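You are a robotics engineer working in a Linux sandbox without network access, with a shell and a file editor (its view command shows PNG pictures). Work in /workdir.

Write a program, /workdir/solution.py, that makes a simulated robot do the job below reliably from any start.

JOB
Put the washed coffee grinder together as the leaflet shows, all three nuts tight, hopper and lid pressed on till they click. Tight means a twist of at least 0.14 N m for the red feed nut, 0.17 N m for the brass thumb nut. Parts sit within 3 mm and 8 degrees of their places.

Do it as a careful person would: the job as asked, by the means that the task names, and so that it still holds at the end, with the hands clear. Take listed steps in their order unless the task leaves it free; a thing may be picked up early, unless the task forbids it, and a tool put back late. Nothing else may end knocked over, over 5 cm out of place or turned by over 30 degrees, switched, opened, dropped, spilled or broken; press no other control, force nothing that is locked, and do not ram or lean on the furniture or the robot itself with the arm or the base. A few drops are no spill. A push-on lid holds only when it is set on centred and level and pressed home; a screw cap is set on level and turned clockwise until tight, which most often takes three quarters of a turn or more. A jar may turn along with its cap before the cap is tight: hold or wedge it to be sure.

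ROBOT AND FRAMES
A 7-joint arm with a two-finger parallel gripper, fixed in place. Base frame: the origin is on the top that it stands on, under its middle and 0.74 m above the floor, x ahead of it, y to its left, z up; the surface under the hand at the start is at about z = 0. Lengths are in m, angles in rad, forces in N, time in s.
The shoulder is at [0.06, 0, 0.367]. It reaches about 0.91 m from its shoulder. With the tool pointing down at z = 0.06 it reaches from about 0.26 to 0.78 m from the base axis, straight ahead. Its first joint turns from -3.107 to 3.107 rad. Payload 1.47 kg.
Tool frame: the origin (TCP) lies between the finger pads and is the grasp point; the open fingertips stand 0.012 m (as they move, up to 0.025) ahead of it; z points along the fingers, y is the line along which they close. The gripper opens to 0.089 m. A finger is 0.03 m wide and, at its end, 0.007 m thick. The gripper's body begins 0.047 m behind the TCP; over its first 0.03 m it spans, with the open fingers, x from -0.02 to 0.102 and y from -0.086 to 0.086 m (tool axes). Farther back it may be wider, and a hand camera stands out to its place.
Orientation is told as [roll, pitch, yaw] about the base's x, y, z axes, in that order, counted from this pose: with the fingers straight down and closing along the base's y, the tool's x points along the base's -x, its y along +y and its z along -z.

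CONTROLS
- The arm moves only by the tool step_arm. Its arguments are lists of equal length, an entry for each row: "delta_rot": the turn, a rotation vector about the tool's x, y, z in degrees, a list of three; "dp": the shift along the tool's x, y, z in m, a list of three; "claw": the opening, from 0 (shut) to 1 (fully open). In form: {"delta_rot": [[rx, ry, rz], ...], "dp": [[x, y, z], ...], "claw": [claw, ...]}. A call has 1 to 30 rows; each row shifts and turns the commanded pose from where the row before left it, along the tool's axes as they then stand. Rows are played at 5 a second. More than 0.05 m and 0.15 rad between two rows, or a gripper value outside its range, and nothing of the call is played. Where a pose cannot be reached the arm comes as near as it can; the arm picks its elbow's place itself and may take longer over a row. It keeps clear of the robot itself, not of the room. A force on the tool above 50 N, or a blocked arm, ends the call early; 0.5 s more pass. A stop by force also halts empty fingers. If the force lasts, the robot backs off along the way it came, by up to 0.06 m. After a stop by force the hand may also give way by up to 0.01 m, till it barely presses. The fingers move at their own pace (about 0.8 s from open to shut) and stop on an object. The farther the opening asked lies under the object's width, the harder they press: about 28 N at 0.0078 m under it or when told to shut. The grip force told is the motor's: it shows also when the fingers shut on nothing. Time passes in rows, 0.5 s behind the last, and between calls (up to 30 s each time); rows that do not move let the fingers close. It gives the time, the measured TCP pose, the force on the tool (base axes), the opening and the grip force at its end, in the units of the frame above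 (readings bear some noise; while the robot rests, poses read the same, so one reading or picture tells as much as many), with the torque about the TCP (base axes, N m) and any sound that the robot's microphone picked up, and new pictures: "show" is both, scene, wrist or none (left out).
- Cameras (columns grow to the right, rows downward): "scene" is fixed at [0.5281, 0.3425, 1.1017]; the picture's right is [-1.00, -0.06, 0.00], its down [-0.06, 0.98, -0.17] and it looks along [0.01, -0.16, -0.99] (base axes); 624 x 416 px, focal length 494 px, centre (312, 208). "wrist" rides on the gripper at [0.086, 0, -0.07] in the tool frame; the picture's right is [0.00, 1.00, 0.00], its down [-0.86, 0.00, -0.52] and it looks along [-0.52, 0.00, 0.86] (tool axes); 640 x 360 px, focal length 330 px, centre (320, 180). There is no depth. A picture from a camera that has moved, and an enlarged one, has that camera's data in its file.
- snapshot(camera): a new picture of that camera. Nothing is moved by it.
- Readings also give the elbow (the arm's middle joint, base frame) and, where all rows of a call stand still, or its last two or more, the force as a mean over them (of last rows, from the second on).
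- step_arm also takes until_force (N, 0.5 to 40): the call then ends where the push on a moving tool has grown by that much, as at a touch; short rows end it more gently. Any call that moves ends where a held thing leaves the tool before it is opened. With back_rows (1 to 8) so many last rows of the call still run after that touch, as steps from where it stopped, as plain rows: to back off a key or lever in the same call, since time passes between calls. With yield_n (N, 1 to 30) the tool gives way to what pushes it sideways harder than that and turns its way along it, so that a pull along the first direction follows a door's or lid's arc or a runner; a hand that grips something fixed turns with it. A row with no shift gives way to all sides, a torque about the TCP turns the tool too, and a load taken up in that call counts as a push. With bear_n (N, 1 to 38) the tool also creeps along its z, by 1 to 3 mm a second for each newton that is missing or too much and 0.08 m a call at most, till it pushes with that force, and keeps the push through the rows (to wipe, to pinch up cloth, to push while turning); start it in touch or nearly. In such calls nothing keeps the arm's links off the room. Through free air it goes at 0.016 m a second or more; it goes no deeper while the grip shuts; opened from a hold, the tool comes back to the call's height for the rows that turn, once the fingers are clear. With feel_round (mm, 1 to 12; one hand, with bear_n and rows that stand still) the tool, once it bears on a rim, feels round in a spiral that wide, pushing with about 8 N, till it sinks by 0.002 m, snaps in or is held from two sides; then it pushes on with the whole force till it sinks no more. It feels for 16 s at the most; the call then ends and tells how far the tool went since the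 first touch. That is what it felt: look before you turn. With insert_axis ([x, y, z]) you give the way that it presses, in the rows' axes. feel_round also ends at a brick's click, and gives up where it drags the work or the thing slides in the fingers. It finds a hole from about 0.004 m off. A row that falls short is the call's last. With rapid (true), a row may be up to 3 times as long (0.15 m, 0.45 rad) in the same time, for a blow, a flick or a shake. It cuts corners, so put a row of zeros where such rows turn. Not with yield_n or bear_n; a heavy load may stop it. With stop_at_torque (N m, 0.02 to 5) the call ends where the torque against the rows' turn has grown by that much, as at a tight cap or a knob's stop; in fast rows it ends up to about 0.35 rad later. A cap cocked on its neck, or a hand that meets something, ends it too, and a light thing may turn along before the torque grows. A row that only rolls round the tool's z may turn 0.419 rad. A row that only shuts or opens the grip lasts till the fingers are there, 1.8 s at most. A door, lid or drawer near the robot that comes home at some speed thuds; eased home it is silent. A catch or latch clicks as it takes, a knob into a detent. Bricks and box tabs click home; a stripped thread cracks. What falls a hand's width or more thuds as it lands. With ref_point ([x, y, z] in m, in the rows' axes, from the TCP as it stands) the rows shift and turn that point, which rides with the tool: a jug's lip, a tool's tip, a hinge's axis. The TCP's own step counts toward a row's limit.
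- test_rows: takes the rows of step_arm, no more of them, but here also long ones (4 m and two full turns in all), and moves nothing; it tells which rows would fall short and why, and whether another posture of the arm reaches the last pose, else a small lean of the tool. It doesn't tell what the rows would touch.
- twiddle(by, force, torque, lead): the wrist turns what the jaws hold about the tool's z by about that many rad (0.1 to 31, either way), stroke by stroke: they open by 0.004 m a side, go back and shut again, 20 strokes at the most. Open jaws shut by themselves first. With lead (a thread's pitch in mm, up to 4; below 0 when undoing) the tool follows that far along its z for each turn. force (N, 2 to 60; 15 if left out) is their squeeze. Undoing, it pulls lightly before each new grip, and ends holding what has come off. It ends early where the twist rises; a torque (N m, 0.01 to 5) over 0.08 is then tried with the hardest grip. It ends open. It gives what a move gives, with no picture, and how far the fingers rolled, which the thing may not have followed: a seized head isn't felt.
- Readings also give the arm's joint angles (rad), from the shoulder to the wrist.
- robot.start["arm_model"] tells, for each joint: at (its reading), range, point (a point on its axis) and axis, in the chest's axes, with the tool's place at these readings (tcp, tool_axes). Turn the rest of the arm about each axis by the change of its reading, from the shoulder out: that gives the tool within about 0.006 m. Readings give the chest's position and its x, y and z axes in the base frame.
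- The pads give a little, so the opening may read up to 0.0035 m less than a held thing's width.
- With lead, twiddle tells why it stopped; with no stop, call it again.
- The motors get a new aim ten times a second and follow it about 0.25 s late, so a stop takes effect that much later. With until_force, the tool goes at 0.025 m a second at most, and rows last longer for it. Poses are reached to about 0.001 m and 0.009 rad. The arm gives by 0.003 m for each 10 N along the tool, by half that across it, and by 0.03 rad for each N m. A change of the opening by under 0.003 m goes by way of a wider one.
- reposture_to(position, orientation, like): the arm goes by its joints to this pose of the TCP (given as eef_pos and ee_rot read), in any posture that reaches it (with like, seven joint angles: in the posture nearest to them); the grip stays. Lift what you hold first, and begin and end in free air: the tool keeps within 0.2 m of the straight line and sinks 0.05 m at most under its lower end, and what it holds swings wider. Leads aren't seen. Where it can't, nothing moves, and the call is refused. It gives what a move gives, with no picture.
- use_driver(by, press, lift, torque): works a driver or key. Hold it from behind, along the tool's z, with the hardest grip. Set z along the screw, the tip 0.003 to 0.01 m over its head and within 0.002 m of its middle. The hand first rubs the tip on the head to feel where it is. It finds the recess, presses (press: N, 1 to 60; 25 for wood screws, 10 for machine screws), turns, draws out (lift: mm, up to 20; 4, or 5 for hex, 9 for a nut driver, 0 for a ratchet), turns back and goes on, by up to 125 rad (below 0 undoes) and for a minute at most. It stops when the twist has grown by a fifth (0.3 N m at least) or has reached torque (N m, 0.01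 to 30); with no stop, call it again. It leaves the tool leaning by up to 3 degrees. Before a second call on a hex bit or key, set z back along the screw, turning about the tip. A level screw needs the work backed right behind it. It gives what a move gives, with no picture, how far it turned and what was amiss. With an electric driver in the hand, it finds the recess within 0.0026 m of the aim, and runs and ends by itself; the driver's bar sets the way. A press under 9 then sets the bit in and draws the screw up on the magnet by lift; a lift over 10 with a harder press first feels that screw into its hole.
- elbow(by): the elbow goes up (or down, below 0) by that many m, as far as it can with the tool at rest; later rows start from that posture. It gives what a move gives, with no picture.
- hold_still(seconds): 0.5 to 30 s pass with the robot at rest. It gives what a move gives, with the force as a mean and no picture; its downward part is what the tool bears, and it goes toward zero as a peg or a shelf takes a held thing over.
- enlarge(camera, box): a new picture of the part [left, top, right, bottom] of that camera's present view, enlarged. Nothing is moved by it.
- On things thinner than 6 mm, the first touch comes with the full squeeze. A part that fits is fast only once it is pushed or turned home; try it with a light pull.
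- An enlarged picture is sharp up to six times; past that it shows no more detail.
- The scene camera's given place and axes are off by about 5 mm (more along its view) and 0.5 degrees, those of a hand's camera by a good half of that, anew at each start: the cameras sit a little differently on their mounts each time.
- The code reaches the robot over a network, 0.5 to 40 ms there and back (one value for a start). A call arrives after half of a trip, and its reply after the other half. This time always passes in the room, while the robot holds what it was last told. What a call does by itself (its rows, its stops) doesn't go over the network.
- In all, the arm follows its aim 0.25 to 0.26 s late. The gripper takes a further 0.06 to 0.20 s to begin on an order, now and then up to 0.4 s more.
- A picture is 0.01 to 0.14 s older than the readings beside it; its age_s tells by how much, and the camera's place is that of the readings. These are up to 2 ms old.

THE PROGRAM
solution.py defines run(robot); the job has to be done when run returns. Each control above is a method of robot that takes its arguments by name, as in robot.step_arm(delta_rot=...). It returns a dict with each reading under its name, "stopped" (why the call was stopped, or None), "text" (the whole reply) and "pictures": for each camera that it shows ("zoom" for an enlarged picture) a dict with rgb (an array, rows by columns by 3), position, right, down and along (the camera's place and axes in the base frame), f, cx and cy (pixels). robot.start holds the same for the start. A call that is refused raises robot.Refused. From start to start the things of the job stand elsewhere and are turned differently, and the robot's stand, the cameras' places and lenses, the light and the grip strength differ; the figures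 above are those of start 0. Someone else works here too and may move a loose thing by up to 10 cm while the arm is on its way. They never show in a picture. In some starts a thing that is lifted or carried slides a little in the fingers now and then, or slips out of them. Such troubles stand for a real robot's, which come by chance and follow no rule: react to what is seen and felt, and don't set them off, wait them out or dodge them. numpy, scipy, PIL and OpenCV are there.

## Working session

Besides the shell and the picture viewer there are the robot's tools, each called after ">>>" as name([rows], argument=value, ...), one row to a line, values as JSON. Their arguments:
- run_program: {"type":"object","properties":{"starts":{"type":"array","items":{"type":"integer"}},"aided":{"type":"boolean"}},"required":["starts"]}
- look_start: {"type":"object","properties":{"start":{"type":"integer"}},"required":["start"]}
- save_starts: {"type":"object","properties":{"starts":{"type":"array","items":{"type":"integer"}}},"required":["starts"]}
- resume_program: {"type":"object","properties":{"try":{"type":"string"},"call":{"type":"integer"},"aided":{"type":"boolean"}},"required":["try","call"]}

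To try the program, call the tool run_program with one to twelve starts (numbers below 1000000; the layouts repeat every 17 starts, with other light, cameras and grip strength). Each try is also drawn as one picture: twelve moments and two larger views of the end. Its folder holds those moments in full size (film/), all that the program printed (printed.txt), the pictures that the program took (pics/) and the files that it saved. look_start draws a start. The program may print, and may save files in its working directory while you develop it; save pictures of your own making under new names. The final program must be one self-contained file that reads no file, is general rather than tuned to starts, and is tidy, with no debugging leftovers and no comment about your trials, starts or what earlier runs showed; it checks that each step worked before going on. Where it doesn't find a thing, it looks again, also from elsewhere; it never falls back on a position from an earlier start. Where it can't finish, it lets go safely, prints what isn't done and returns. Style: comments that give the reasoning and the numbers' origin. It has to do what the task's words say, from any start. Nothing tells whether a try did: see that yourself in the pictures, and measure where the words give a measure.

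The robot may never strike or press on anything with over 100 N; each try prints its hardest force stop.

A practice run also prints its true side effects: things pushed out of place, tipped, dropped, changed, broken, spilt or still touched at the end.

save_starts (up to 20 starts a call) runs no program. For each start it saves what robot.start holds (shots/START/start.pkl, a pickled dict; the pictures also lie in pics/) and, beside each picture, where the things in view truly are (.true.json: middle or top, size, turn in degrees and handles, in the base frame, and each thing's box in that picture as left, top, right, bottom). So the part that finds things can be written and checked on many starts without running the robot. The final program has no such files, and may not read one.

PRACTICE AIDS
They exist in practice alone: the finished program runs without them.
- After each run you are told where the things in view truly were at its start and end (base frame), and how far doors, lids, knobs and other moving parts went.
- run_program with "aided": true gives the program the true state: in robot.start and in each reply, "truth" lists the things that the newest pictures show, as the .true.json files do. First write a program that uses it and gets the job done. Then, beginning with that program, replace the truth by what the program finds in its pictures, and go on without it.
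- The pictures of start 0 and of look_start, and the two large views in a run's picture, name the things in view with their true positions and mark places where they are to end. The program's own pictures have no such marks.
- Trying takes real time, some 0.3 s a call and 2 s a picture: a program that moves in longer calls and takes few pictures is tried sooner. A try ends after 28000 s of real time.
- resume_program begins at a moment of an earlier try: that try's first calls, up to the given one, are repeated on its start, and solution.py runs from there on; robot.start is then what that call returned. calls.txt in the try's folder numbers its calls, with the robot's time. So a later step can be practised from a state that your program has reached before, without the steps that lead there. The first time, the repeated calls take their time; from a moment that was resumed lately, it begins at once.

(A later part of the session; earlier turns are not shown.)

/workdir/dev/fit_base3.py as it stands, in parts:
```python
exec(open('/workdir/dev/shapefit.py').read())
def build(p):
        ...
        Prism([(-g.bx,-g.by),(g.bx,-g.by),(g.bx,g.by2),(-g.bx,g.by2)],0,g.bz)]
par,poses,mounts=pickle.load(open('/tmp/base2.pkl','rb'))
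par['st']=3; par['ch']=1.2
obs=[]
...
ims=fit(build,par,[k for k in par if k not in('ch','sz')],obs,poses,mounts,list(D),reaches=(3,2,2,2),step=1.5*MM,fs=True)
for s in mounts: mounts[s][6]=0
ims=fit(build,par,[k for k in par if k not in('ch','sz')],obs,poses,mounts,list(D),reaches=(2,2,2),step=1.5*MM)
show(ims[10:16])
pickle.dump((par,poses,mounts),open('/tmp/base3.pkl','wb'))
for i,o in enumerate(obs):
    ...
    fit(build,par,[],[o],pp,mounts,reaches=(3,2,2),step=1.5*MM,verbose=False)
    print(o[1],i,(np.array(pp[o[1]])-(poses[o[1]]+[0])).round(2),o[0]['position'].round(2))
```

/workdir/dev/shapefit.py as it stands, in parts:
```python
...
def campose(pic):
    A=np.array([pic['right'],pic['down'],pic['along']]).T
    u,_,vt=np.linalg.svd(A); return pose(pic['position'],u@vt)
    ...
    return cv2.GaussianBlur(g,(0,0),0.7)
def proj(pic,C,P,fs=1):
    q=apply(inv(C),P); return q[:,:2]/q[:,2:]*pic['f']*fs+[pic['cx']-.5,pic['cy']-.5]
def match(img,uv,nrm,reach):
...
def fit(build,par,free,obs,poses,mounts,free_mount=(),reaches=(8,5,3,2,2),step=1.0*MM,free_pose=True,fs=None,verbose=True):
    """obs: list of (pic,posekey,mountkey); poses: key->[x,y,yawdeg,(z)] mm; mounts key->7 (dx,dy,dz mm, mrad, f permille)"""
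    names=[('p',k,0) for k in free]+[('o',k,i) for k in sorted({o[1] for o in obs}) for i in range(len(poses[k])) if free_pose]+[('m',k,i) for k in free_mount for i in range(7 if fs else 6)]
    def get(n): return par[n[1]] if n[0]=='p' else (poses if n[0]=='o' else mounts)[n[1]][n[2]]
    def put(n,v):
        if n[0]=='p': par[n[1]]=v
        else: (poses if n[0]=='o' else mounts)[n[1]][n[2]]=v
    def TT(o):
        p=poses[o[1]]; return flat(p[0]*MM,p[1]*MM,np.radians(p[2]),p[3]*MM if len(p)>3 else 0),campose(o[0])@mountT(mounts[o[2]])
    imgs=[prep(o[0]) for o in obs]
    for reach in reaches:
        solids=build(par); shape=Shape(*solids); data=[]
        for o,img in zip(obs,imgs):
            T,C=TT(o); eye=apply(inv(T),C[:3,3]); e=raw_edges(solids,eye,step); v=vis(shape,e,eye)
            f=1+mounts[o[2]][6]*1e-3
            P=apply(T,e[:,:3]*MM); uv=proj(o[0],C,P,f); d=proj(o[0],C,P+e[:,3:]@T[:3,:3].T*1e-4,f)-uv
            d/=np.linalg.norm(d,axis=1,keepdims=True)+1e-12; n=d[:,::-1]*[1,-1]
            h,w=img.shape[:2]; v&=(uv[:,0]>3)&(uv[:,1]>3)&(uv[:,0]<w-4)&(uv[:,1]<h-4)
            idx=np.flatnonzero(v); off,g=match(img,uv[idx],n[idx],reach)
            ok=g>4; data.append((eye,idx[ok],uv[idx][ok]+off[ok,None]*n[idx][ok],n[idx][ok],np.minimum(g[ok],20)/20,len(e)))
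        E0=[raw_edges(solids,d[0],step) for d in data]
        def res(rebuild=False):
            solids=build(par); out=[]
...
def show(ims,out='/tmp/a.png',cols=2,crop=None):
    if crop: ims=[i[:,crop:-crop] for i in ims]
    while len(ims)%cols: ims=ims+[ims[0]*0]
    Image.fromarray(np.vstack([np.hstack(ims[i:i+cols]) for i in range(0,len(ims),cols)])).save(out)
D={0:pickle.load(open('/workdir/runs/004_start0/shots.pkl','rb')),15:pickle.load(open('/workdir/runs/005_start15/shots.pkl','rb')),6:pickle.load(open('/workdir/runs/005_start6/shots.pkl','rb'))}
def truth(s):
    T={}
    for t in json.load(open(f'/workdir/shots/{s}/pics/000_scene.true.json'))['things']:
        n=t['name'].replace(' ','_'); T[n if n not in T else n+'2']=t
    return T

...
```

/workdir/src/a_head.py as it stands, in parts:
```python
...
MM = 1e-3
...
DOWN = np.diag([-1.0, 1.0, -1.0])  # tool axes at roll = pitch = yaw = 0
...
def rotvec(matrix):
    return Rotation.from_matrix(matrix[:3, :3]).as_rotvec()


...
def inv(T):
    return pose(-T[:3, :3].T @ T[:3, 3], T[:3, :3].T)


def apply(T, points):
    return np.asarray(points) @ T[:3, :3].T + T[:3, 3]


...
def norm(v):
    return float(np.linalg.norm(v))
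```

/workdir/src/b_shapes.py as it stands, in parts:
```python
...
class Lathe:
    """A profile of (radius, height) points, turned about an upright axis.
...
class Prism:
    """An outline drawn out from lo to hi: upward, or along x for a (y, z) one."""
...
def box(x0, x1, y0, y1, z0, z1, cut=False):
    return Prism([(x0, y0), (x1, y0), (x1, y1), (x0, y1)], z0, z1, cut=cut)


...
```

View /tmp/a.png

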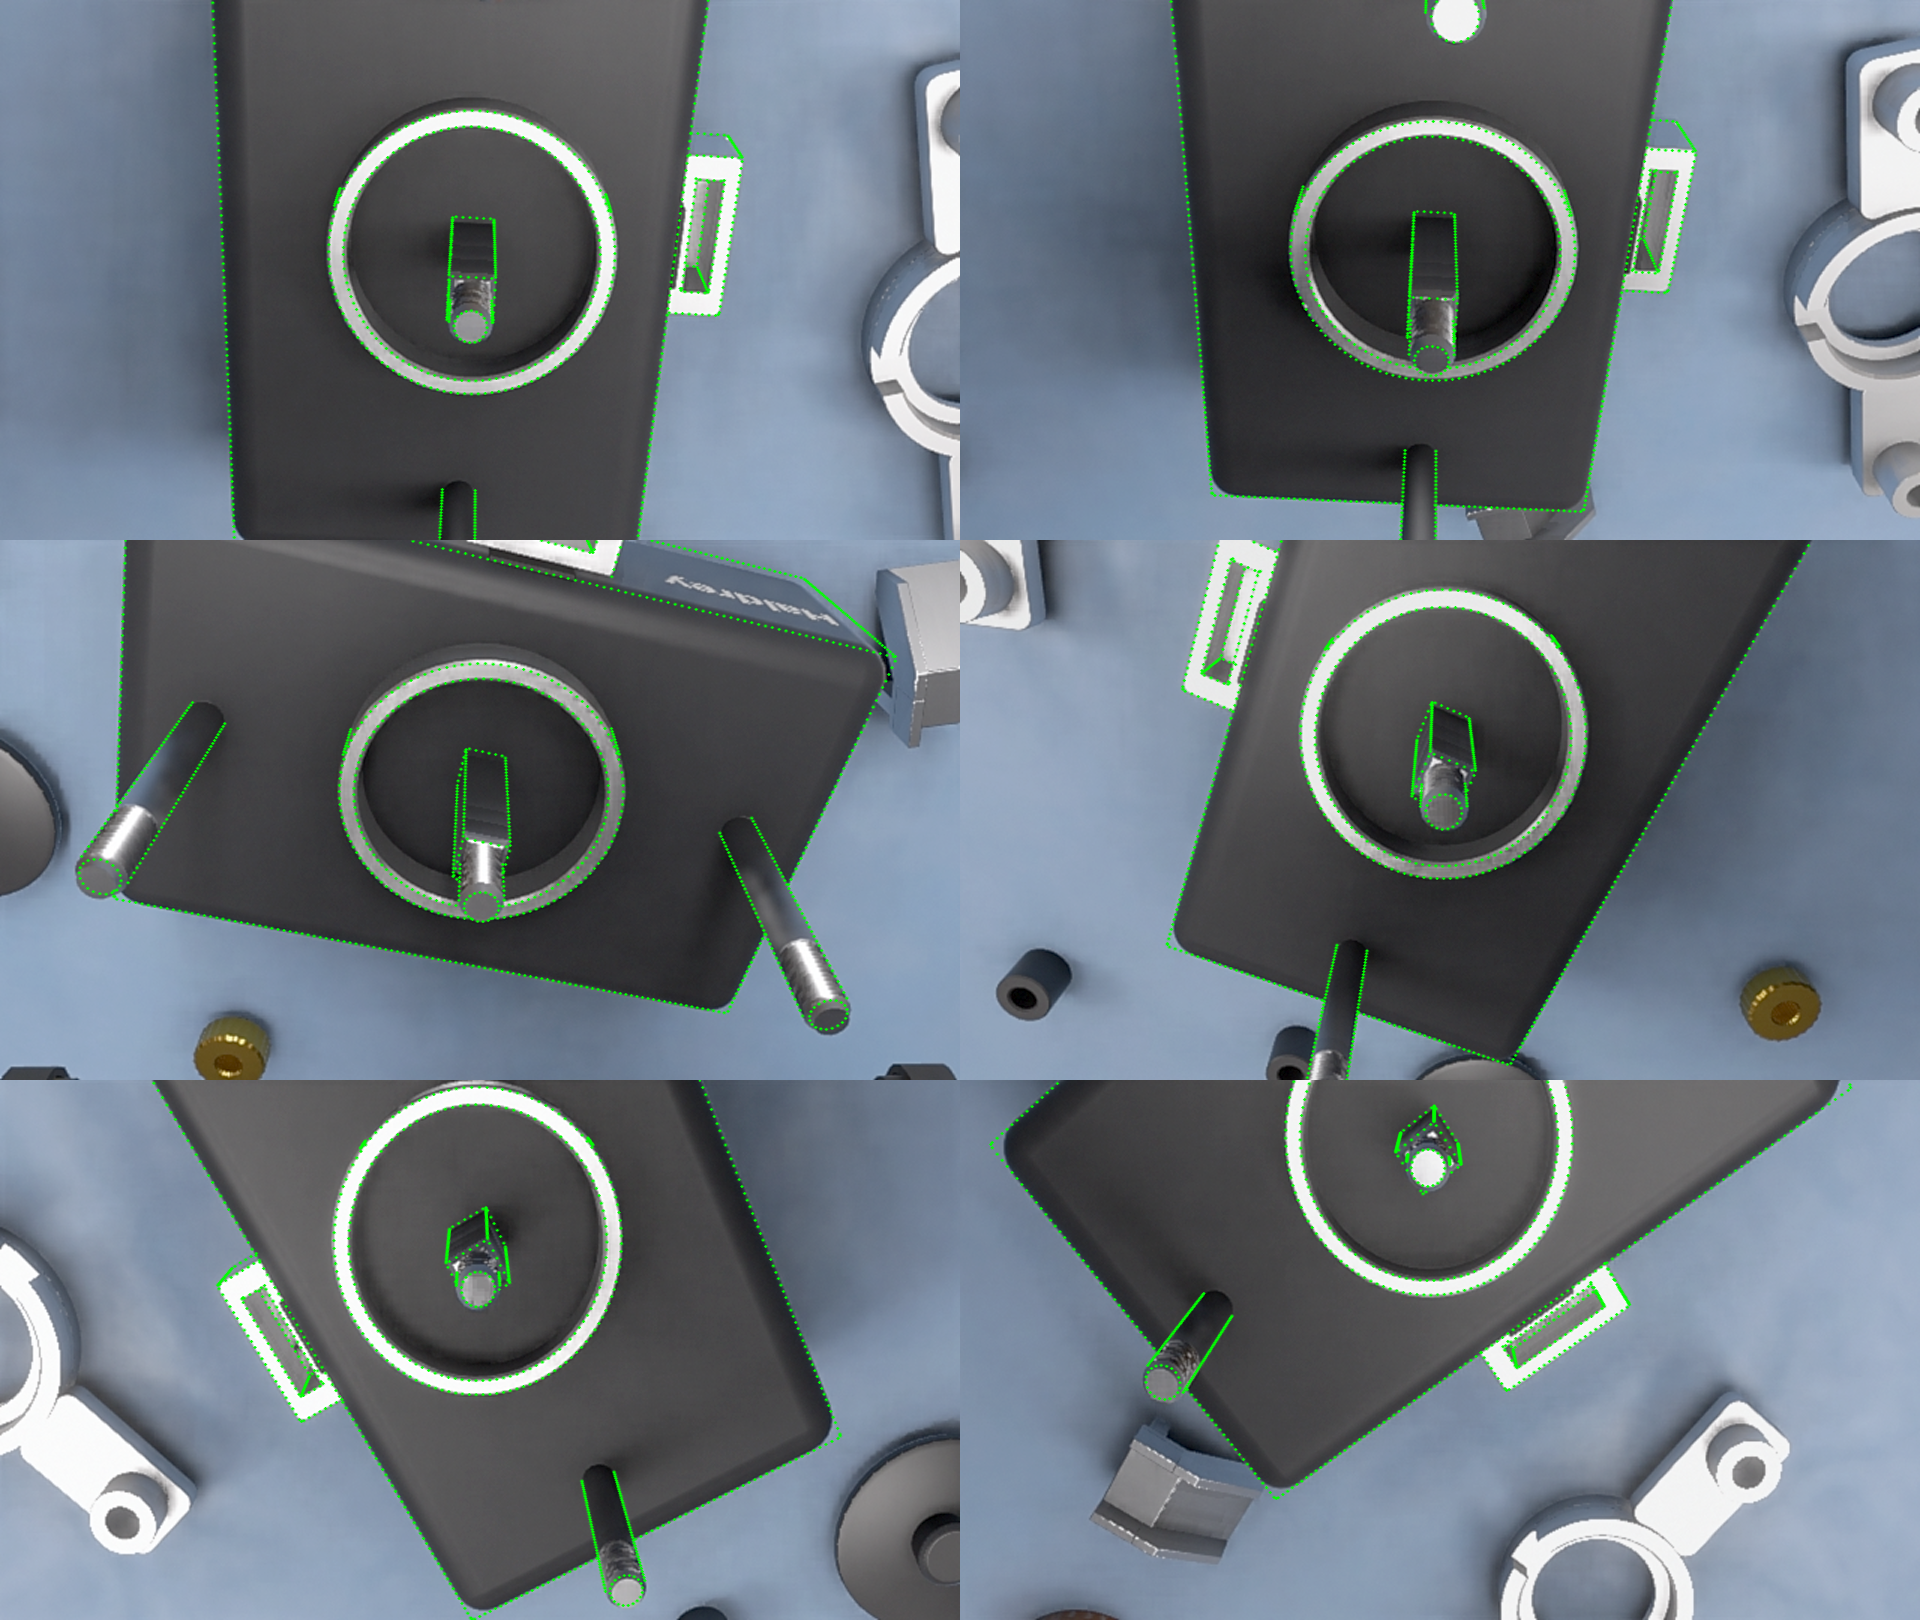

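```bash
cd /workdir; export OMP_NUM_THREADS=1; python3 - <<'EOF'
s=open('dev/shapefit.py').read()
s=s.replace('''def proj(pic,C,P,fs=1):
    q=apply(inv(C),P); return q[:,:2]/q[:,2:]*pic['f']*fs+''','''def proj(pic,C,P,m):
    q=apply(inv(C),P); x=q[:,:2]/q[:,2:]; return x*(1+m[6]*1e-3+m[7]*1e-3*(x**2).sum(1,keepdims=True))*pic['f']+''')
s=s.replace("1+mounts[o[2]][6]*1e-3","mounts[o[2]]").replace("range(7 if fs else 6)","range(8 if fs else 6)")
open('dev/shapefit.py','w').write(s)
s=open('dev/fit_base3.py').read()
s=s.replace("base2.pkl","base3.pkl").replace("open('/tmp/base3.pkl','wb')","open('/tmp/base4.pkl','wb')").replace("par['st']=3; par['ch']=1.2","for s in mounts: mounts[s].append(0)")
s=s.replace("for s in mounts: mounts[s][6]=0\n","").replace("ims=fit(build,par,[k for k in par if k not in('ch','sz')],obs,poses,mounts,list(D),reaches=(2,2,2),step=1.5*MM)\n","")
s=s.replace("    print(o[1],i,(np.array(pp[o[1]])-(poses[o[1]]+[0])).round(2),o[0]['position'].round(2))","    print(o[1],(np.array(pp[o[1]])-(poses[o[1]]+[0])).round(2),end='')")
open('dev/fit_base4.py','w').write(s)
EOF
time python3 dev/fit_base4.py
```

```text
median px [0.519 0.427 0.39  0.291 0.505 0.423 0.369 0.957 0.265 0.386 0.206 0.498 0.274 0.223 0.32  0.26  0.462 0.412 0.42  0.538 0.257 0.282 0.383 0.282 0.406 0.295 0.429 0.278 0.456 0.281 0.71  0.254 0.237
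 0.403 0.538 0.401 0.499 0.501 0.174 0.257 0.387 0.619 0.29  0.423 0.464 0.357 0.378 0.263 0.272]
ri=26.52(0.00) ro=29.54(0.00) rz=83.36(0.01) sx=60.05(0.01) sr=3.92(0.00) st=3.14(0.01) cr=3.94(0.01) cz=123.64(0.02) ct=3.01(0.01) q=4.44(0.00) qz=108.66(0.04) px=17.72(0.01) py=57.79(0.01) pb=35.57(0.06) pz=57.37(0.02) hx=12.56(0.01) h0=48.40(0.01) h1=54.60(0.01) bx=79.16(0.01) by=44.37(0.01) by2=54.14(0.01) bz=66.74(0.02) o0.0=370.07(0.00) o0.1=74.99(0.00) o0.2=90.49(0.01) o6.0=144.61(0.00) o6.1=-395.55(0.00) o6.2=87.85(0.01) o15.0=450.52(0.00) o15.1=-235.07(0.00) o15.2=32.81(0.01) m0.0=0.39(0.01) m0.1=-1.83(0.02) m0.2=1.09(0.06) m0.3=-7.83(0.07) m0.4=0.26(0.04) m0.5=3.13(0.04) m0.6=1.79(0.22) m0.7=-0.48(0.18) m15.0=-1.97(0.01) m15.1=-0.92(0.02) m15.2=-6.25(0.06) m15.3=0.34(0.06) m15.4=1.43(0.04) m15.5=-0.08(0.04) m15.6=-3.23(0.21) m15.7=-0.97(0.16) m6.0=-1.10(0.01) m6.1=1.01(0.02) m6.2=5.09(0.05) m6.3=1.80(0.06) m6.4=-4.05(0.04) m6.5=7.10(0.05) m6.6=-0.57(0.19) m6.7=-3.67(0.21)
0 [-0.06  0.2  -0.01  0.09]0 [-0.09 -0.11 -0.07 -0.17]0 [-0.02  0.18  0.    0.13]0 [ 0.04 -0.16 -0.    0.07]0 [ 0.05 -0.27  0.   -0.01]0 [ 0.16  0.11 -0.03 -0.08]0 [-0.21 -0.05  0.01 -0.77]0 [ 0.08 -0.38  0.05  0.43]0 [-0.13  0.08 -0.02 -0.09]0 [ 0.01 -0.09 -0.04  0.1 ]0 [ 0.01 -0.03 -0.03  0.04]0 [ 0.04  0.29  0.   -0.11]0 [-0.01  0.05  0.04  0.11]0 [-0.05 -0.02 -0.02 -0.05]0 [-0.02 -0.08  0.01 -0.08]0 [ 0.11 -0.05  0.04 -0.1 ]15 [-0.06  0.1  -0.05 -0.1 ]15 [0.03 0.27 0.1  0.63]15 [0.13 0.03 0.05 0.18]15 [-0.28  0.22  0.04  0.02]15 [-0.08 -0.09  0.01  0.13]15 [ 0.01 -0.03  0.09  0.05]15 [-0.01  0.03  0.01 -0.24]15 [ 0.11 -0.12  0.    0.22]15 [0.22 0.05 0.02 0.99]15 [-0.02 -0.2  -0.04  0.18]15 [-0.13 -0.04  0.01  0.06]15 [-0.    0.12  0.02  0.2 ]15 [ 0.13  0.1   0.05 -0.13]15 [-0.02  0.08 -0.01 -0.02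]15 [-0.18  0.04  0.06 -0.69]15 [-0.02 -0.08  0.06  0.05]15 [ 0.04 -0.06  0.03 -0.08]6 [-0.1   0.05  0.07 -0.08]6 [ 0.16 -0.03  0.08 -0.34]6 [-0.17  0.05 -0.04  0.11]6 [ 0.05  0.38  0.01 -0.22]6 [ 0.11  0.22 -0.05  0.04]6 [ 0.   -0.03 -0.01  0.01]6 [ 0.04 -0.04  0.01 -0.01]6 [-0.01 -0.15  0.02  1.52]6 [-0.25  0.11  0.03  0.48]6 [ 0.01 -0.01 -0.02  0.16]6 [ 0.15 -0.05  0.01 -0.04]6 [-0.2  -0.19  0.1  -0.4 ]6 [-0.06  0.1  -0.03 -0.12]6 [ 0.01 -0.02 -0.03 -0.46]6 [ 0.03 -0.06 -0.01 -0.3 ]6 [-0.01  0.12 -0.01  0.17]
real	1m7.440s
user	1m5.321s
sys	0m1.167s
```

```bash
cd /workdir; export OMP_NUM_THREADS=1; cat > dev/fit_parts.py <<'EOF'
exec(open('/workdir/dev/shapefit.py').read())
_,_,mounts=pickle.load(open('/tmp/base3.pkl','rb'))
for s in mounts: mounts[s]=list(mounts[s][:6])+[0,0]
def G(p): return type('G',(),p)
def sq(h,z0,z1): return box(-h,h,-h,h,z0,z1,cut=True)
def sweeper(p):
    g=G(p); d=np.sqrt(.5)
    def vane(s): return Prism([((a-b)*d,s*(a+b)*d) for a,b in ((-g.vl,-g.vw),(g.vl,-g.vw),(g.vl,g.vw),(-g.vl,g.vw))],1,g.vz)
    return [Lathe([(0,0),(g.r,0),(g.r,g.t),(g.hr,g.t),(g.hr,g.h),(0,g.h)]),vane(1),vane(-1),sq(g.q,-1,g.h)]
def cone(p):
    g=G(p); return [Lathe([(0,0),(g.r,0),(g.r,g.t,0),(g.rt,g.h),(0,g.h)]),sq(g.q,-1,g.h)]
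def tube(p):
    g=G(p); return [Lathe([(g.ri,0),(g.r,0),(g.r,g.h-g.c),(g.r-g.c,g.h),(g.ri+g.c2,g.h),(g.ri,g.h-g.c2,0)])]
def brass(p):
    g=G(p); return [Lathe([(g.ri,0,0),(g.rn,0),(g.rn,g.t,0),(g.r,g.t),(g.r,g.h-g.c),(g.r-g.c,g.h),(g.ri+g.c2,g.h),(g.ri,g.h-g.c2,0)])]
def carrier(p):
    g=G(p); return [Lathe([(g.ri,0),(g.r,0),(g.r,g.h),(g.rs,g.h),(g.rs,g.zs),(g.ri,g.zs)]),
      box(-g.n,g.n,g.rs-1,35,g.zs,g.h,cut=True),box(-g.n,g.n,-35,-g.rs+1,g.zs,g.h,cut=True),
      box(27,g.L,-g.w,g.w,g.a0,g.a1),box(-g.L,-27,-g.w,g.w,g.a0,g.a1)]+[Lathe([(0,g.a1,0),(g.br,g.a1,0),(g.br,g.H),(0,g.H)],x) for x in (60,-60)]+[Lathe([(0,0),(g.hr,0,0),(g.hr,g.H),(0,g.H)],x,cut=True) for x in (60,-60)]
def plate(p):
    g=G(p); return [Lathe([(g.ri,0),(g.r,0),(g.r,g.t),(g.cr,g.t),(g.cr,g.h),(g.ci,g.h),(g.ri,g.h-1,0)]),
      box(27,g.L,-g.w,g.w,0,g.a1),box(-g.L,-27,-g.w,g.w,0,g.a1)]+[Lathe([(0,0),(g.hr,0),(g.hr,g.a1),(0,g.a1)],x,cut=True) for x in (60,-60)]
def ringburr(p):
    g=G(p); return [Lathe([(g.rb,0,0),(g.r,0),(g.r,g.h),(g.ri,g.h),(g.rm,g.zm)]),box(-g.w,g.w,21,g.L,g.z0,g.z1),box(-g.w,g.w,-g.L,-21,g.z0,g.z1)]
def lid(p):
    g=G(p); return [Lathe([(0,0),(g.rp,0),(g.rp,g.z0,0),(g.r,g.z0),(g.r,g.z1),(g.k0,g.z2,0),(g.k1,g.zk),(g.k2,g.h),(0,g.h)])]
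def hopper(p):
    g=G(p); return [Lathe([(g.ni,0),(g.n,0),(g.n,g.z0,0),(g.f,g.z0),(g.f,g.z1),(g.r,g.z2,0),(g.r,g.h),(g.ri,g.h),(g.ri,g.z2,0),(g.ni,g.z1)])]
def chute(p):
    g=G(p)
    side=[(g.y0,g.f0),(g.y0,g.h),(g.y1,g.h),(g.y2,g.z2),(g.y2,0),(g.y3,0),(g.y4,g.f0)]
    floor=[(g.y0,g.f0),(g.y0,g.f1),(g.y5,g.f1),(g.y2,g.z5),(g.y2,0),(g.y3,0),(g.y4,g.f0)]
    return [Prism(side,g.wi,g.w,True),Prism(side,-g.w,-g.wi,True),Prism(floor,-g.w,g.w,True),box(-g.tw,g.tw,g.t0,g.t1,0,g.f0+1)]
P={
'grounds_sweeper':(sweeper,dict(r=24.5,t=2.5,hr=10.3,h=20,q=4.8,vl=24,vw=1,vz=8.5),['h']),
'cone_burr':(cone,dict(r=15.3,t=6,rt=10,h=18,q=4.8),['h']),
'spacer_sleeve':(tube,dict(r=8.5,ri=4.4,h=20,c=.6,c2=.4),['h','c2']),
'red_feed_nut':(tube,dict(r=10.5,ri=4.,h=19,c=.8,c2=.7),['h','c2']),
'orange_scale_ring':(tube,dict(r=27.5,ri=22,h=13,c=.6,c2=1),[]),
'brass_thumb_nut':(brass,dict(r=12,rn=8.5,t=4,ri=4.,h=16,c=1,c2=.8),['c2']),
'burr_carrier':(carrier,dict(ri=19,r=28.5,h=21,rs=23.7,zs=11,n=5,L=72,w=12,a0=8,a1=18,br=9,H=34,hr=4.6),['H']),
'throat_plate':(plate,dict(ri=17,r=28.5,t=5,cr=21.5,h=22,ci=18,L=72,w=12,a1=5,hr=4.6),[]),
'ring_burr':(ringburr,dict(rb=16,r=22.5,h=22,ri=18.5,rm=13.5,zm=8,w=3.7,L=28,z0=1,z1=8),[]),
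'grinder_lid':(lid,dict(rp=24,z0=6,r=29,z1=10,k0=8,z2=12,k1=9,zk=24.5,k2=7.5,h=26),[]),
'bean_hopper':(hopper,dict(ni=13,n=16.5,z0=10,f=20,z1=14,r=27.5,z2=30,h=68,ri=24.7),['z0','z2']),
'grounds_chute':(chute,dict(y0=19,f0=17.5,h=32,y1=-2,y2=-19,z2=13,y3=-13,y4=4,f1=20,y5=2,z5=1,wi=11,w=14,tw=12,t0=10.5,t1=15.5),[]),
}
for n in sys.argv[1:]:
    build,par,fixed=P[n]; obs=[];poses={}
    for s in D:
        for d in D[s]:
            if d['name'].rstrip('2')==n:
                t=truth(s)[d['name']]; poses[s]=[t['centre'][0]*1e3,t['centre'][1]*1e3,t['yaw']]; obs.append((d['z'],s,s))
    print(n,poses)
    fit(build,par,[],obs,poses,mounts,reaches=(8,6),verbose=False,step=.8*MM)
    ims=fit(build,par,[k for k in par if k not in fixed],obs,poses,mounts,reaches=(10,8,6,5,4,3,2,2),step=.8*MM)
    pickle.dump(ims,open(f'/tmp/ov_{n}.pkl','wb'))
ims=sum([pickle.load(open(f'/tmp/ov_{n}.pkl','rb')) for n in sys.argv[1:]],[])
show(ims,cols=3,crop=160)
EOF
time python3 dev/fit_parts.py grounds_sweeper cone_burr spacer_sleeve red_feed_nut brass_thumb_nut
```

```text
grounds_sweeper {0: [544.0, 200.0, 5.0], 15: [361.0, -36.0, -34.0]}
median px [0.14  0.711 0.486]
r=24.77(0.01) t=3.75(0.02) hr=10.56(0.01) q=4.84(0.01) vl=24.14(0.04) vw=1.03(0.01) vz=9.37(0.02) o0.0=544.83(0.01) o0.1=199.10(0.01) o0.2=4.77(0.03) o15.0=359.67(0.03) o15.1=-38.21(0.06) o15.2=-30.14(0.14)
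cone_burr {0: [615.0, 178.0, -43.0], 6: [67.0, -519.0, 143.0]}
median px [0.263 0.572 0.551]
r=14.68(0.03) t=8.06(0.12) rt=9.73(0.02) q=4.92(0.01) o0.0=614.95(0.01) o0.1=176.86(0.01) o0.2=-42.39(0.09) o6.0=67.11(0.08) o6.1=-518.38(0.03) o6.2=151.98(0.44)
spacer_sleeve {0: [458.0, 223.0, -65.0]}
median px [0.072 0.919]
r=9.00(0.01) ri=4.66(0.01) c=0.52(0.01) o0.0=458.66(0.01) o0.1=222.05(0.01) o0.2=-65.00(3.54)
red_feed_nut {0: [691.0, 170.0, 111.0]}
median px [0.572 0.948]
r=10.77(0.01) ri=4.32(0.01) c=0.87(0.02) o0.0=691.86(0.01) o0.1=169.37(0.01) o0.2=111.00(3.54)
brass_thumb_nut {0: [219.0, 128.0, -148.0], 15: [334.0, 111.0, -8.0]}
median px [0.579 0.69 ]
r=12.42(0.01) rn=9.83(0.04) t=4.52(0.03) ri=4.21(0.02) h=15.70(0.02) c=0.94(0.02) o0.0=219.41(0.01) o0.1=126.42(0.02) o0.2=-148.00(3.54) o15.0=328.55(0.11) o15.1=107.40(0.09) o15.2=-8.00(3.54)
real	0m8.125s
user	0m7.232s
sys	0m0.612s
```

View /tmp/a.png

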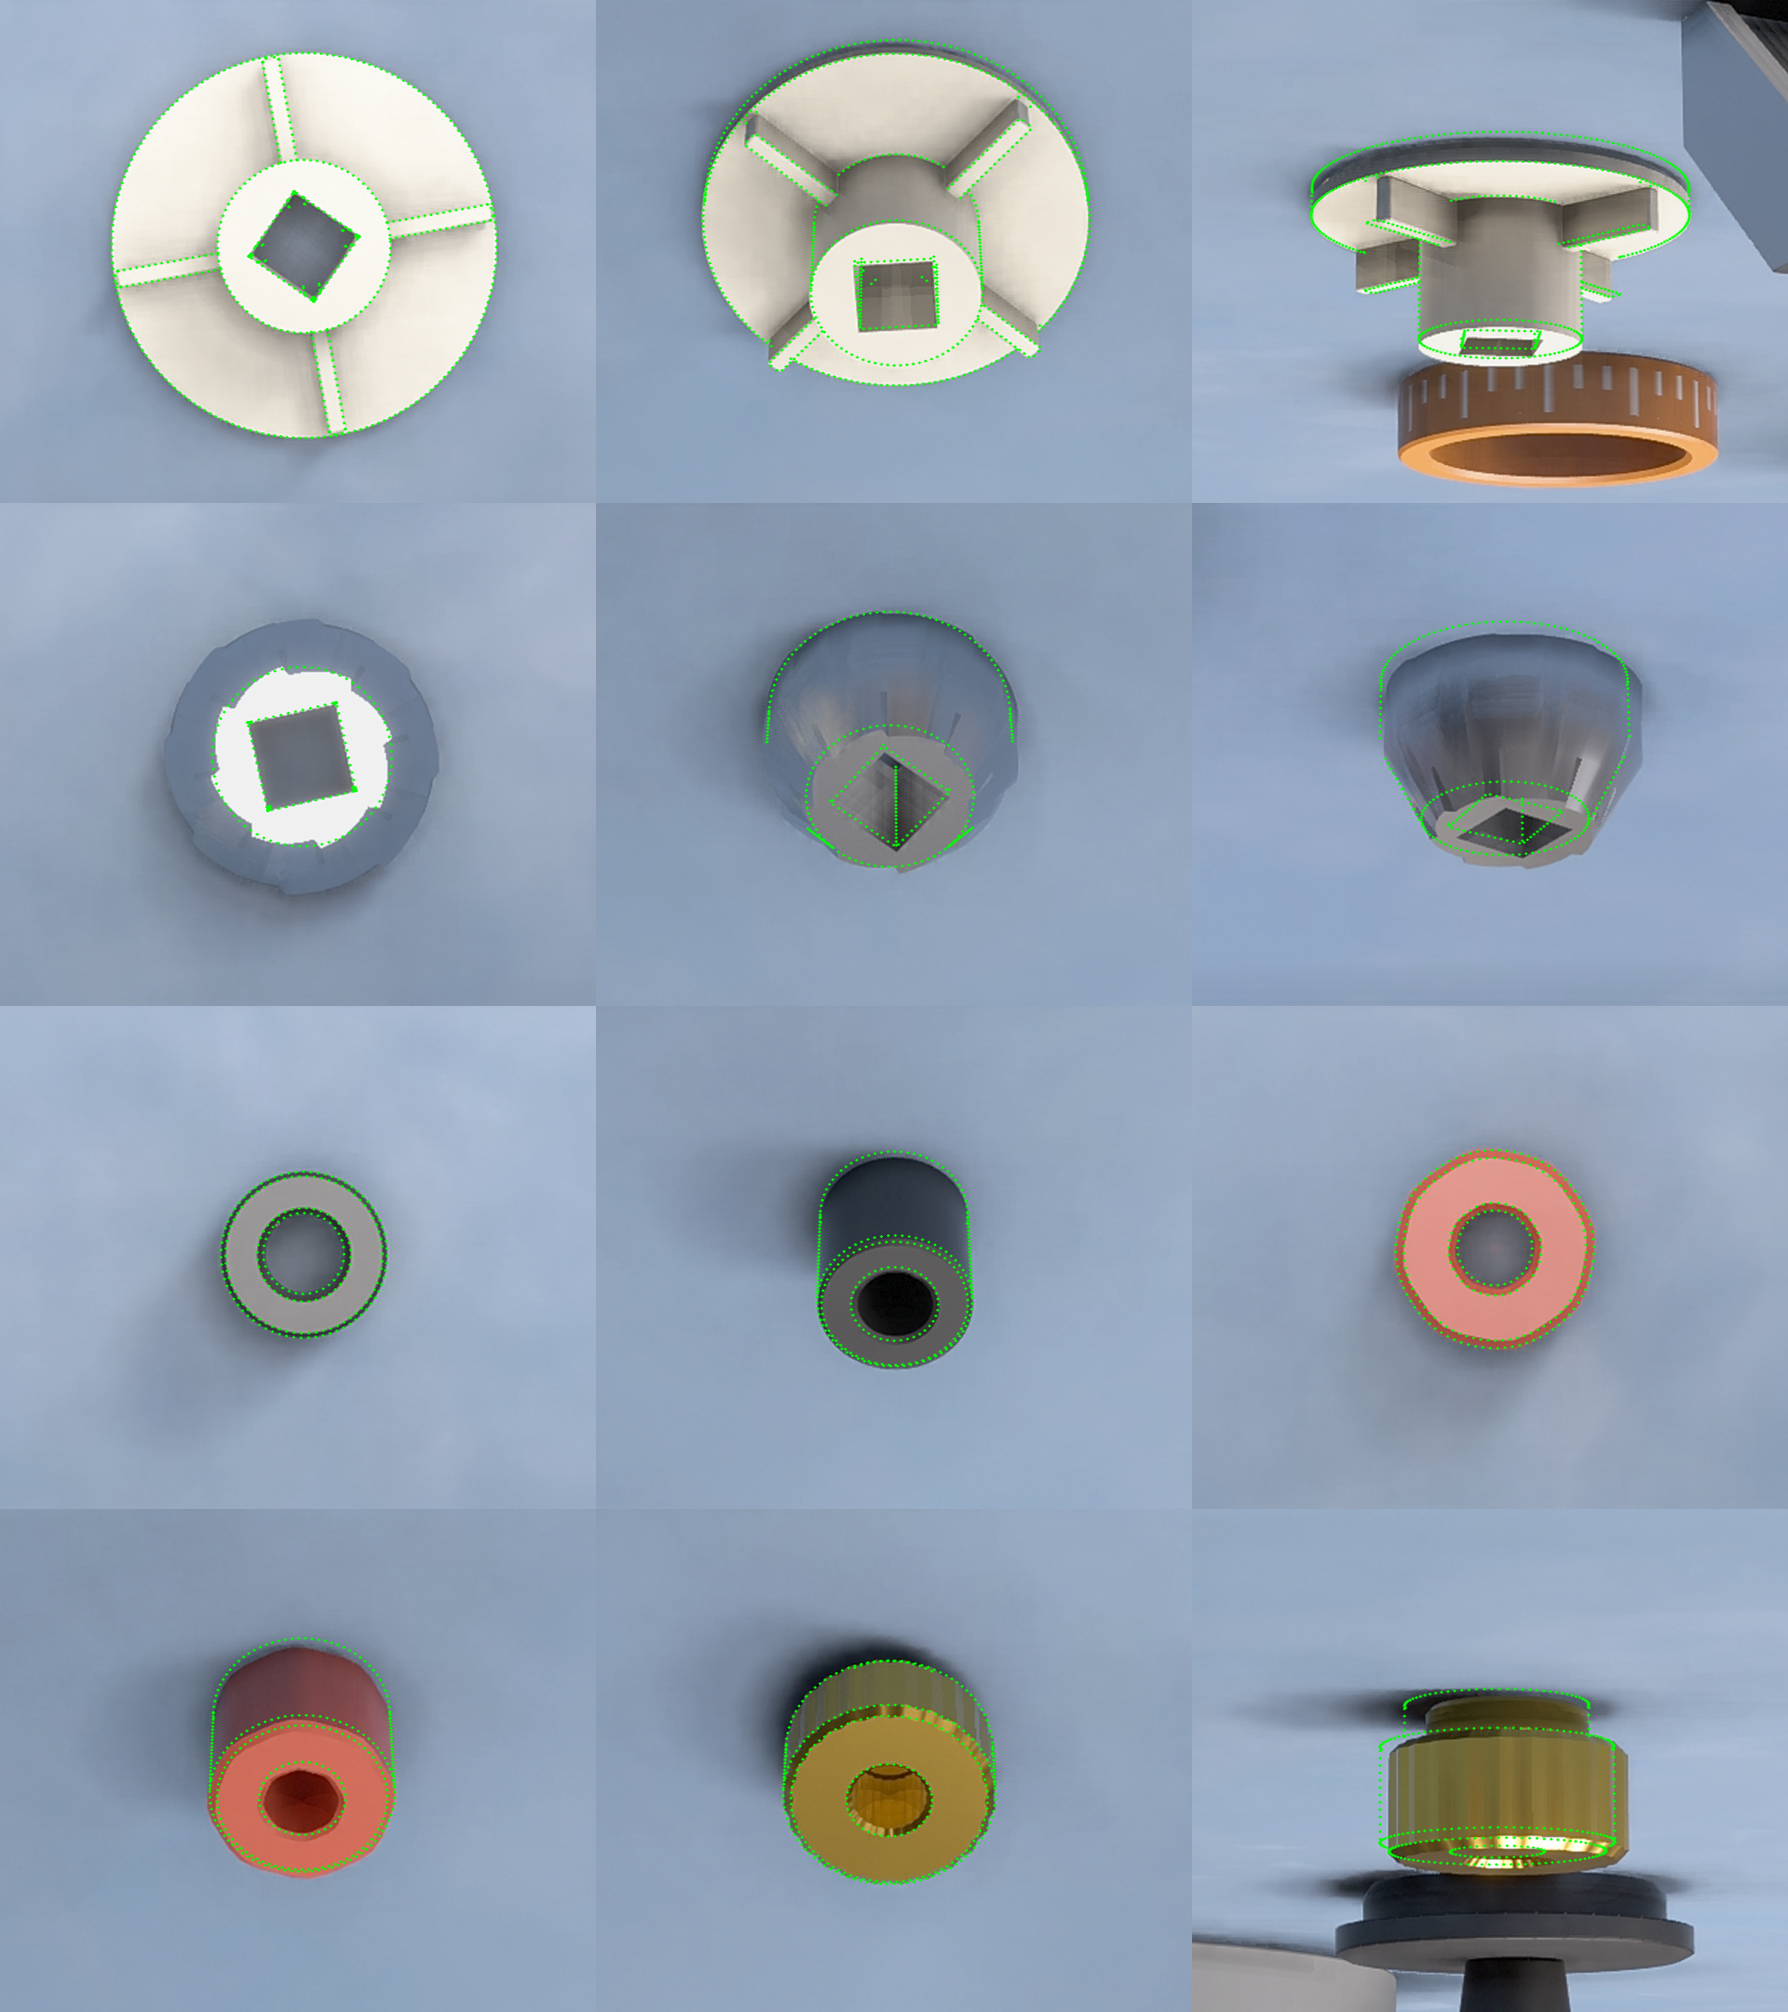

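```bash
cd /workdir; export OMP_NUM_THREADS=1; cat > /tmp/t.py <<'EOF'
exec(open('/workdir/dev/shapefit.py').read())
for s in D:
    A=[];B=[];Rs=[]
    for d in D[s]:
        C=campose(d['z']); R=Rotation.from_euler('xyz',d['rot']).as_matrix()@DOWN
        Rs.append(R.T@C[:3,:3])
    Rm=Rotation.from_matrix(Rs).mean().as_matrix()
    print(s,'mount rot',Rm.round(4).tolist(),np.std([rotvec(Rm.T@r) for r in Rs],0)*1e3)
    for d in D[s]:
        C=campose(d['z']); R=C[:3,:3]@Rm.T
        A.append(np.c_[R,np.eye(3)]); B.append(C[:3,3]-d['p'])
    A=np.vstack(A);B=np.concatenate(B)
    x=np.linalg.lstsq(A,B,rcond=None)[0]; print(x*1e3,np.std(A@x-B)*1e3)
    x=np.linalg.lstsq(A[:,:3],B,rcond=None)[0]; print(x*1e3,np.std(A[:,:3]@x-B)*1e3)
    print(np.std([d['z']['position']-d['w']['position'] for d in D[s]],0)*1e3,np.std([d['z']['along']-d['w']['along'] for d in D[s]],0)*1e3)
EOF
python3 /tmp/t.py; sed -i "s/t\['yaw'\]\]; obs/t['yaw'],1.0]; obs/" dev/fit_parts.py;  python3 dev/fit_parts.py grounds_sweeper cone_burr spacer_sleeve red_feed_nut brass_thumb_nut
```

```text
0 mount rot [[-0.0003, -0.856, -0.517], [1.0, -0.0005, 0.0002], [-0.0005, -0.517, 0.856]] [0.795 0.781 0.668]
[ 86.26   -0.003 -69.862   0.265  -0.524   1.182] 0.18298080220328428
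[ 86.242   0.308 -71.001] 0.3866483258576895
[0.    0.017 0.017] [0.024 0.034 0.   ]
15 mount rot [[0.0008, -0.8558, -0.5172], [1.0, 0.0004, 0.0009], [-0.0006, -0.5172, 0.8558]] [1.429 0.986 0.939]
[ 86.214  -0.04  -69.924  -0.529   0.008   1.166] 0.1684283152623528
[ 85.855  -0.12  -70.968] 0.3814765939022307
[0.018 0.018 0.   ] [0.036 0.018 0.018]
6 mount rot [[0.0004, -0.856, -0.517], [1.0, 0.0003, 0.0003], [-0.0001, -0.517, 0.856]] [0.601 0.541 0.654]
[ 86.303   0.005 -69.958  -0.676   0.054   1.326] 0.15741329740649268
[ 85.996   0.071 -71.165] 0.4569353901875943
[0.02 0.   0.  ] [0.02  0.028 0.   ]
grounds_sweeper {0: [544.0, 200.0, 5.0, 1.0], 15: [361.0, -36.0, -34.0, 1.0]}
median px [0.166 0.632 0.366]
r=24.78(0.01) t=2.97(0.02) hr=10.54(0.01) q=4.83(0.01) vl=24.01(0.04) vw=1.04(0.01) vz=8.78(0.02) o0.0=544.83(0.01) o0.1=199.10(0.01) o0.2=4.79(0.03) o0.3=0.67(0.02) o15.0=360.65(0.07) o15.1=-36.27(0.14) o15.2=-34.14(0.13) o15.3=1.55(0.04)
cone_burr {0: [615.0, 178.0, -43.0, 1.0], 6: [67.0, -519.0, 143.0, 1.0]}
median px [0.329 0.465 0.42 ]
r=15.27(0.02) t=7.96(0.10) rt=9.62(0.02) q=4.88(0.01) o0.0=614.98(0.01) o0.1=176.88(0.01) o0.2=-42.37(0.08) o0.3=1.24(0.04) o6.0=65.92(0.26) o6.1=-519.41(0.02) o6.2=143.35(0.30) o6.3=1.28(0.13)
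spacer_sleeve {0: [458.0, 223.0, -65.0, 1.0]}
median px [0.096 0.424]
r=8.97(0.01) ri=4.65(0.01) c=0.52(0.01) o0.0=458.67(0.01) o0.1=222.05(0.01) o0.2=-65.00(3.54) o0.3=0.84(0.03)
red_feed_nut {0: [691.0, 170.0, 111.0, 1.0]}
median px [0.582 0.733]
r=10.78(3.54) ri=4.31(0.01) c=0.95(0.01) o0.0=691.83(0.01) o0.1=169.39(0.01) o0.2=111.00(3.54) o0.3=1.39(0.04)
brass_thumb_nut {0: [219.0, 128.0, -148.0, 1.0], 15: [334.0, 111.0, -8.0, 1.0]}
median px [0.551 0.294]
r=12.02(0.10) rn=8.21(0.08) t=5.29(0.05) ri=4.05(0.04) h=15.98(0.13) c=1.00(0.01) o0.0=217.71(0.41) o0.1=131.84(1.32) o0.2=-148.00(3.54) o0.3=8.66(2.30) o15.0=341.32(1.72) o15.1=116.89(1.48) o15.2=-8.00(3.54) o15.3=2.77(0.41)
```

```bash
cd /workdir; export OMP_NUM_THREADS=1; cat >> dev/shapefit.py <<'EOF'
CAMR=np.array([[0,1,0],[-.856,0,-.517],[-.517,0,.856]]).T; CAMR=CAMR/np.linalg.norm(CAMR,axis=0)
CAMP=np.array([86.25,0,-69.9])*MM
import os
MODE=os.environ.get('MODE','cam')
for s_ in D:
    bias=np.mean([d['z']['position']-d['p']-campose(d['z'])[:3,:3]@CAMR.T@CAMP for d in D[s_]],0)
    for d in D[s_]:
        R=campose(d['z'])[:3,:3]@CAMR.T
        a=d['z']['position']-bias; b=np.array(d['p'])+R@CAMP
        d['z']['position']={'cam':a,'eef':b,'mix':(a+b)/2}[MODE]
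EOF
cat > dev/fit_base5.py <<'EOF'
exec(open('/workdir/dev/shapefit.py').read())
def build(p):
    g=type('G',(),p)
    def stud(x,r,top,rt): return Lathe([(0,68,0),(r,68,0),(r,top-g.ch,0),(rt,top),(0,top)],x)
    return [Lathe([(g.ri,68,0),(g.ro+.4,68,0),(g.ro+.4,g.rz-.4,0),(g.ro,g.rz),(g.ri,g.rz)]),
        stud(g.sx,g.sr,g.sz,g.st),stud(-g.sx,g.sr,g.sz,g.st),
        Lathe([(0,g.qz,0),(g.cr,g.qz,0),(g.cr,g.cz-g.ch,0),(g.ct,g.cz),(0,g.cz)]),box(-g.q,g.q,-g.q,g.q,68,g.qz),
        box(-g.px,g.px,-g.py,-44,g.pb,g.pz),box(-g.hx,g.hx,-g.h1,-g.h0,g.pb+2,g.pz,cut=True),
        Prism([(-g.bx,-g.by),(g.bx,-g.by),(g.bx,g.by2),(-g.bx,g.by2)],0,g.bz)]
par,poses,mounts=pickle.load(open('/tmp/base3.pkl','rb'))
for s in mounts: mounts[s]=list(mounts[s][:6])+[0,0]
for k in ('rz','cz','qz','pz','pb','bz'): par[k]-=1.2
obs=[]
for s in D: obs+=[(d['z'],s,s) for d in D[s] if d['name']=='base']
ims=fit(build,par,[],obs,poses,mounts,list(D),reaches=(5,3),step=1.5*MM,verbose=False)
ims=fit(build,par,[k for k in par if k not in('ch',)],obs,poses,mounts,list(D),reaches=(3,2,2,2),step=1.5*MM)
pickle.dump((par,poses,mounts),open(f'/tmp/base5{MODE}.pkl','wb'))
E=[]
for i,o in enumerate(obs):
    pp={o[1]:list(poses[o[1]])}
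    fit(build,par,[],[o],pp,mounts,reaches=(3,2),step=1.5*MM,verbose=False)
    E.append(np.array(pp[o[1]])-poses[o[1]])
print(MODE,np.std(E,0))
EOF
(MODE=cam python3 dev/fit_base5.py | tail -2 & MODE=eef python3 dev/fit_base5.py | tail -2; wait)
```

```text
ri=26.53(0.00) ro=29.55(0.00) rz=82.11(0.01) sx=60.05(0.00) sr=3.92(0.00) sz=136.51(0.02) st=3.01(0.01) cr=3.95(0.01) cz=122.41(0.02) ct=3.01(0.01) q=4.44(0.00) qz=107.46(0.04) px=17.74(0.01) py=57.83(0.01) pb=34.15(0.06) pz=56.00(0.02) hx=12.58(0.01) h0=48.46(0.01) h1=54.64(0.01) bx=79.18(0.01) by=44.40(0.01) by2=54.15(0.01) bz=65.45(0.02) o0.0=369.79(0.00) o0.1=75.51(0.00) o0.2=90.49(0.01) o6.0=145.26(0.00) o6.1=-395.59(0.00) o6.2=87.84(0.00) o15.0=451.04(0.00) o15.1=-235.04(0.00) o15.2=32.81(0.00) m0.0=0.39(0.01) m0.1=-2.00(0.01) m0.2=1.58(0.02) m0.3=-8.27(0.04) m0.4=0.24(0.04) m0.5=3.18(0.04) m15.0=-1.95(0.01) m15.1=-0.83(0.02) m15.2=-7.24(0.02) m15.3=0.69(0.04) m15.4=1.37(0.04) m15.5=-0.09(0.04) m6.0=-1.13(0.01) m6.1=1.16(0.01) m6.2=4.63(0.02) m6.3=2.13(0.04) m6.4=-3.98(0.04) m6.5=7.12(0.05)
cam [0.113 0.146 0.037]
ri=26.52(0.00) ro=29.53(0.00) rz=81.82(0.01) sx=60.03(0.00) sr=3.92(0.00) sz=136.20(0.02) st=2.98(0.01) cr=3.90(0.01) cz=122.10(0.02) ct=3.00(0.01) q=4.43(0.00) qz=107.31(0.04) px=17.69(0.01) py=57.77(0.01) pb=34.03(0.06) pz=55.68(0.02) hx=12.55(0.01) h0=48.47(0.01) h1=54.58(0.01) bx=79.21(0.01) by=44.35(0.01) by2=54.12(0.01) bz=65.15(0.02) o0.0=369.74(0.00) o0.1=75.47(0.00) o0.2=90.52(0.00) o6.0=145.32(0.00) o6.1=-395.66(0.00) o6.2=87.91(0.00) o15.0=451.10(0.00) o15.1=-234.99(0.00) o15.2=32.84(0.01) m0.0=0.45(0.01) m0.1=-2.29(0.01) m0.2=2.05(0.02) m0.3=-8.92(0.04) m0.4=0.12(0.04) m0.5=2.14(0.04) m15.0=-1.95(0.01) m15.1=-0.54(0.01) m15.2=-6.82(0.02) m15.3=2.22(0.04) m15.4=1.53(0.04) m15.5=-0.57(0.04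) m6.0=-1.12(0.01) m6.1=1.07(0.01) m6.2=4.97(0.02) m6.3=2.63(0.04) m6.4=-3.90(0.04) m6.5=6.62(0.05)
eef [0.128 0.119 0.051]
```

```bash
cd /workdir; export OMP_NUM_THREADS=1 MODE=eef; sed -i "s#/tmp/base3.pkl#/tmp/base5eef.pkl#; s/t\['yaw'\],1.0\]; obs/t['yaw']]; obs/" dev/fit_parts.py; python3 dev/fit_parts.py grounds_sweeper cone_burr spacer_sleeve red_feed_nut brass_thumb_nut | grep -v median; python3 dev/fit_parts.py burr_carrier throat_plate ring_burr orange_scale_ring
```

```text
grounds_sweeper {0: [544.0, 200.0, 5.0], 15: [361.0, -36.0, -34.0]}
r=24.71(0.00) t=2.92(0.01) hr=10.51(0.01) q=4.83(0.01) vl=23.93(0.03) vw=1.02(0.01) vz=8.63(0.02) o0.0=544.38(0.00) o0.1=199.87(0.01) o0.2=4.80(0.03) o15.0=361.24(0.02) o15.1=-36.34(0.03) o15.2=-33.65(0.13)
cone_burr {0: [615.0, 178.0, -43.0], 6: [67.0, -519.0, 143.0]}
r=15.24(0.01) t=7.61(0.10) rt=9.68(0.02) q=4.87(0.01) o0.0=614.90(0.01) o0.1=177.49(0.01) o0.2=-42.44(0.08) o6.0=67.05(0.02) o6.1=-519.28(0.02) o6.2=143.26(0.30)
spacer_sleeve {0: [458.0, 223.0, -65.0]}
r=8.93(0.01) ri=4.62(0.01) c=0.50(0.01) o0.0=458.82(0.01) o0.1=222.87(0.01) o0.2=-65.00(3.54)
red_feed_nut {0: [691.0, 170.0, 111.0]}
r=10.76(0.01) ri=4.30(0.01) c=0.91(0.02) o0.0=691.36(0.01) o0.1=170.01(0.01) o0.2=110.99(3.54)
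brass_thumb_nut {0: [219.0, 128.0, -148.0], 15: [334.0, 111.0, -8.0]}
r=12.39(0.01) rn=8.52(0.03) t=4.88(0.02) ri=4.17(0.02) h=16.01(0.02) c=1.03(0.01) o0.0=218.97(0.01) o0.1=128.08(0.02) o0.2=-148.00(3.54) o15.0=332.80(0.09) o15.1=109.28(0.08) o15.2=-8.01(3.54)
burr_carrier {0: [507.0, 41.0, 107.0], 15: [644.0, -265.0, 23.0]}
median px [0.296 0.404 0.334]
ri=19.10(0.01) r=29.06(0.01) h=21.92(0.02) rs=24.36(0.01) zs=11.40(0.02) n=5.21(0.02) L=71.58(0.03) w=11.81(0.01) a0=7.86(0.02) a1=17.46(0.02) br=8.72(0.01) hr=4.67(0.02) o0.0=507.11(0.01) o0.1=41.13(0.01) o0.2=106.87(0.01) o15.0=643.77(0.01) o15.1=-266.47(0.03) o15.2=22.63(0.02)
throat_plate {0: [681.0, 7.0, 109.0], 6: [142.0, -760.0, -105.0]}
median px [0.186 0.816 0.236]
ri=18.25(0.02) r=29.03(0.01) t=5.01(0.02) cr=21.38(0.01) h=21.70(0.02) ci=17.89(0.01) L=71.90(0.02) w=11.93(0.01) a1=5.31(0.02) hr=4.53(0.02) o0.0=681.52(0.01) o0.1=6.64(0.01) o0.2=109.76(0.01) o6.0=141.47(0.03) o6.1=-760.55(0.02) o6.2=-104.52(0.02)
ring_burr {6: [284.0, -603.0, 66.0]}
median px [0.221 0.873 0.223]
rb=16.00(3.54) r=22.45(0.01) h=21.62(0.02) ri=18.92(0.01) rm=13.93(0.03) zm=5.88(0.09) w=3.47(0.02) L=28.11(0.02) z0=2.53(0.09) z1=8.78(0.05) o6.0=283.90(0.01) o6.1=-602.87(0.01) o6.2=65.27(0.04)
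orange_scale_ring {0: [444.0, -115.0, -146.0], 15: [320.0, -141.0, 7.0]}
median px [0.259 0.323 0.404]
r=28.01(0.01) ri=23.28(0.01) h=11.83(0.01) c=-0.00(0.01) c2=-0.85(3.54) o0.0=443.58(0.01) o0.1=-115.17(0.01) o0.2=-146.00(3.54) o15.0=319.07(0.02) o15.1=-141.87(0.02) o15.2=6.95(3.54)
```

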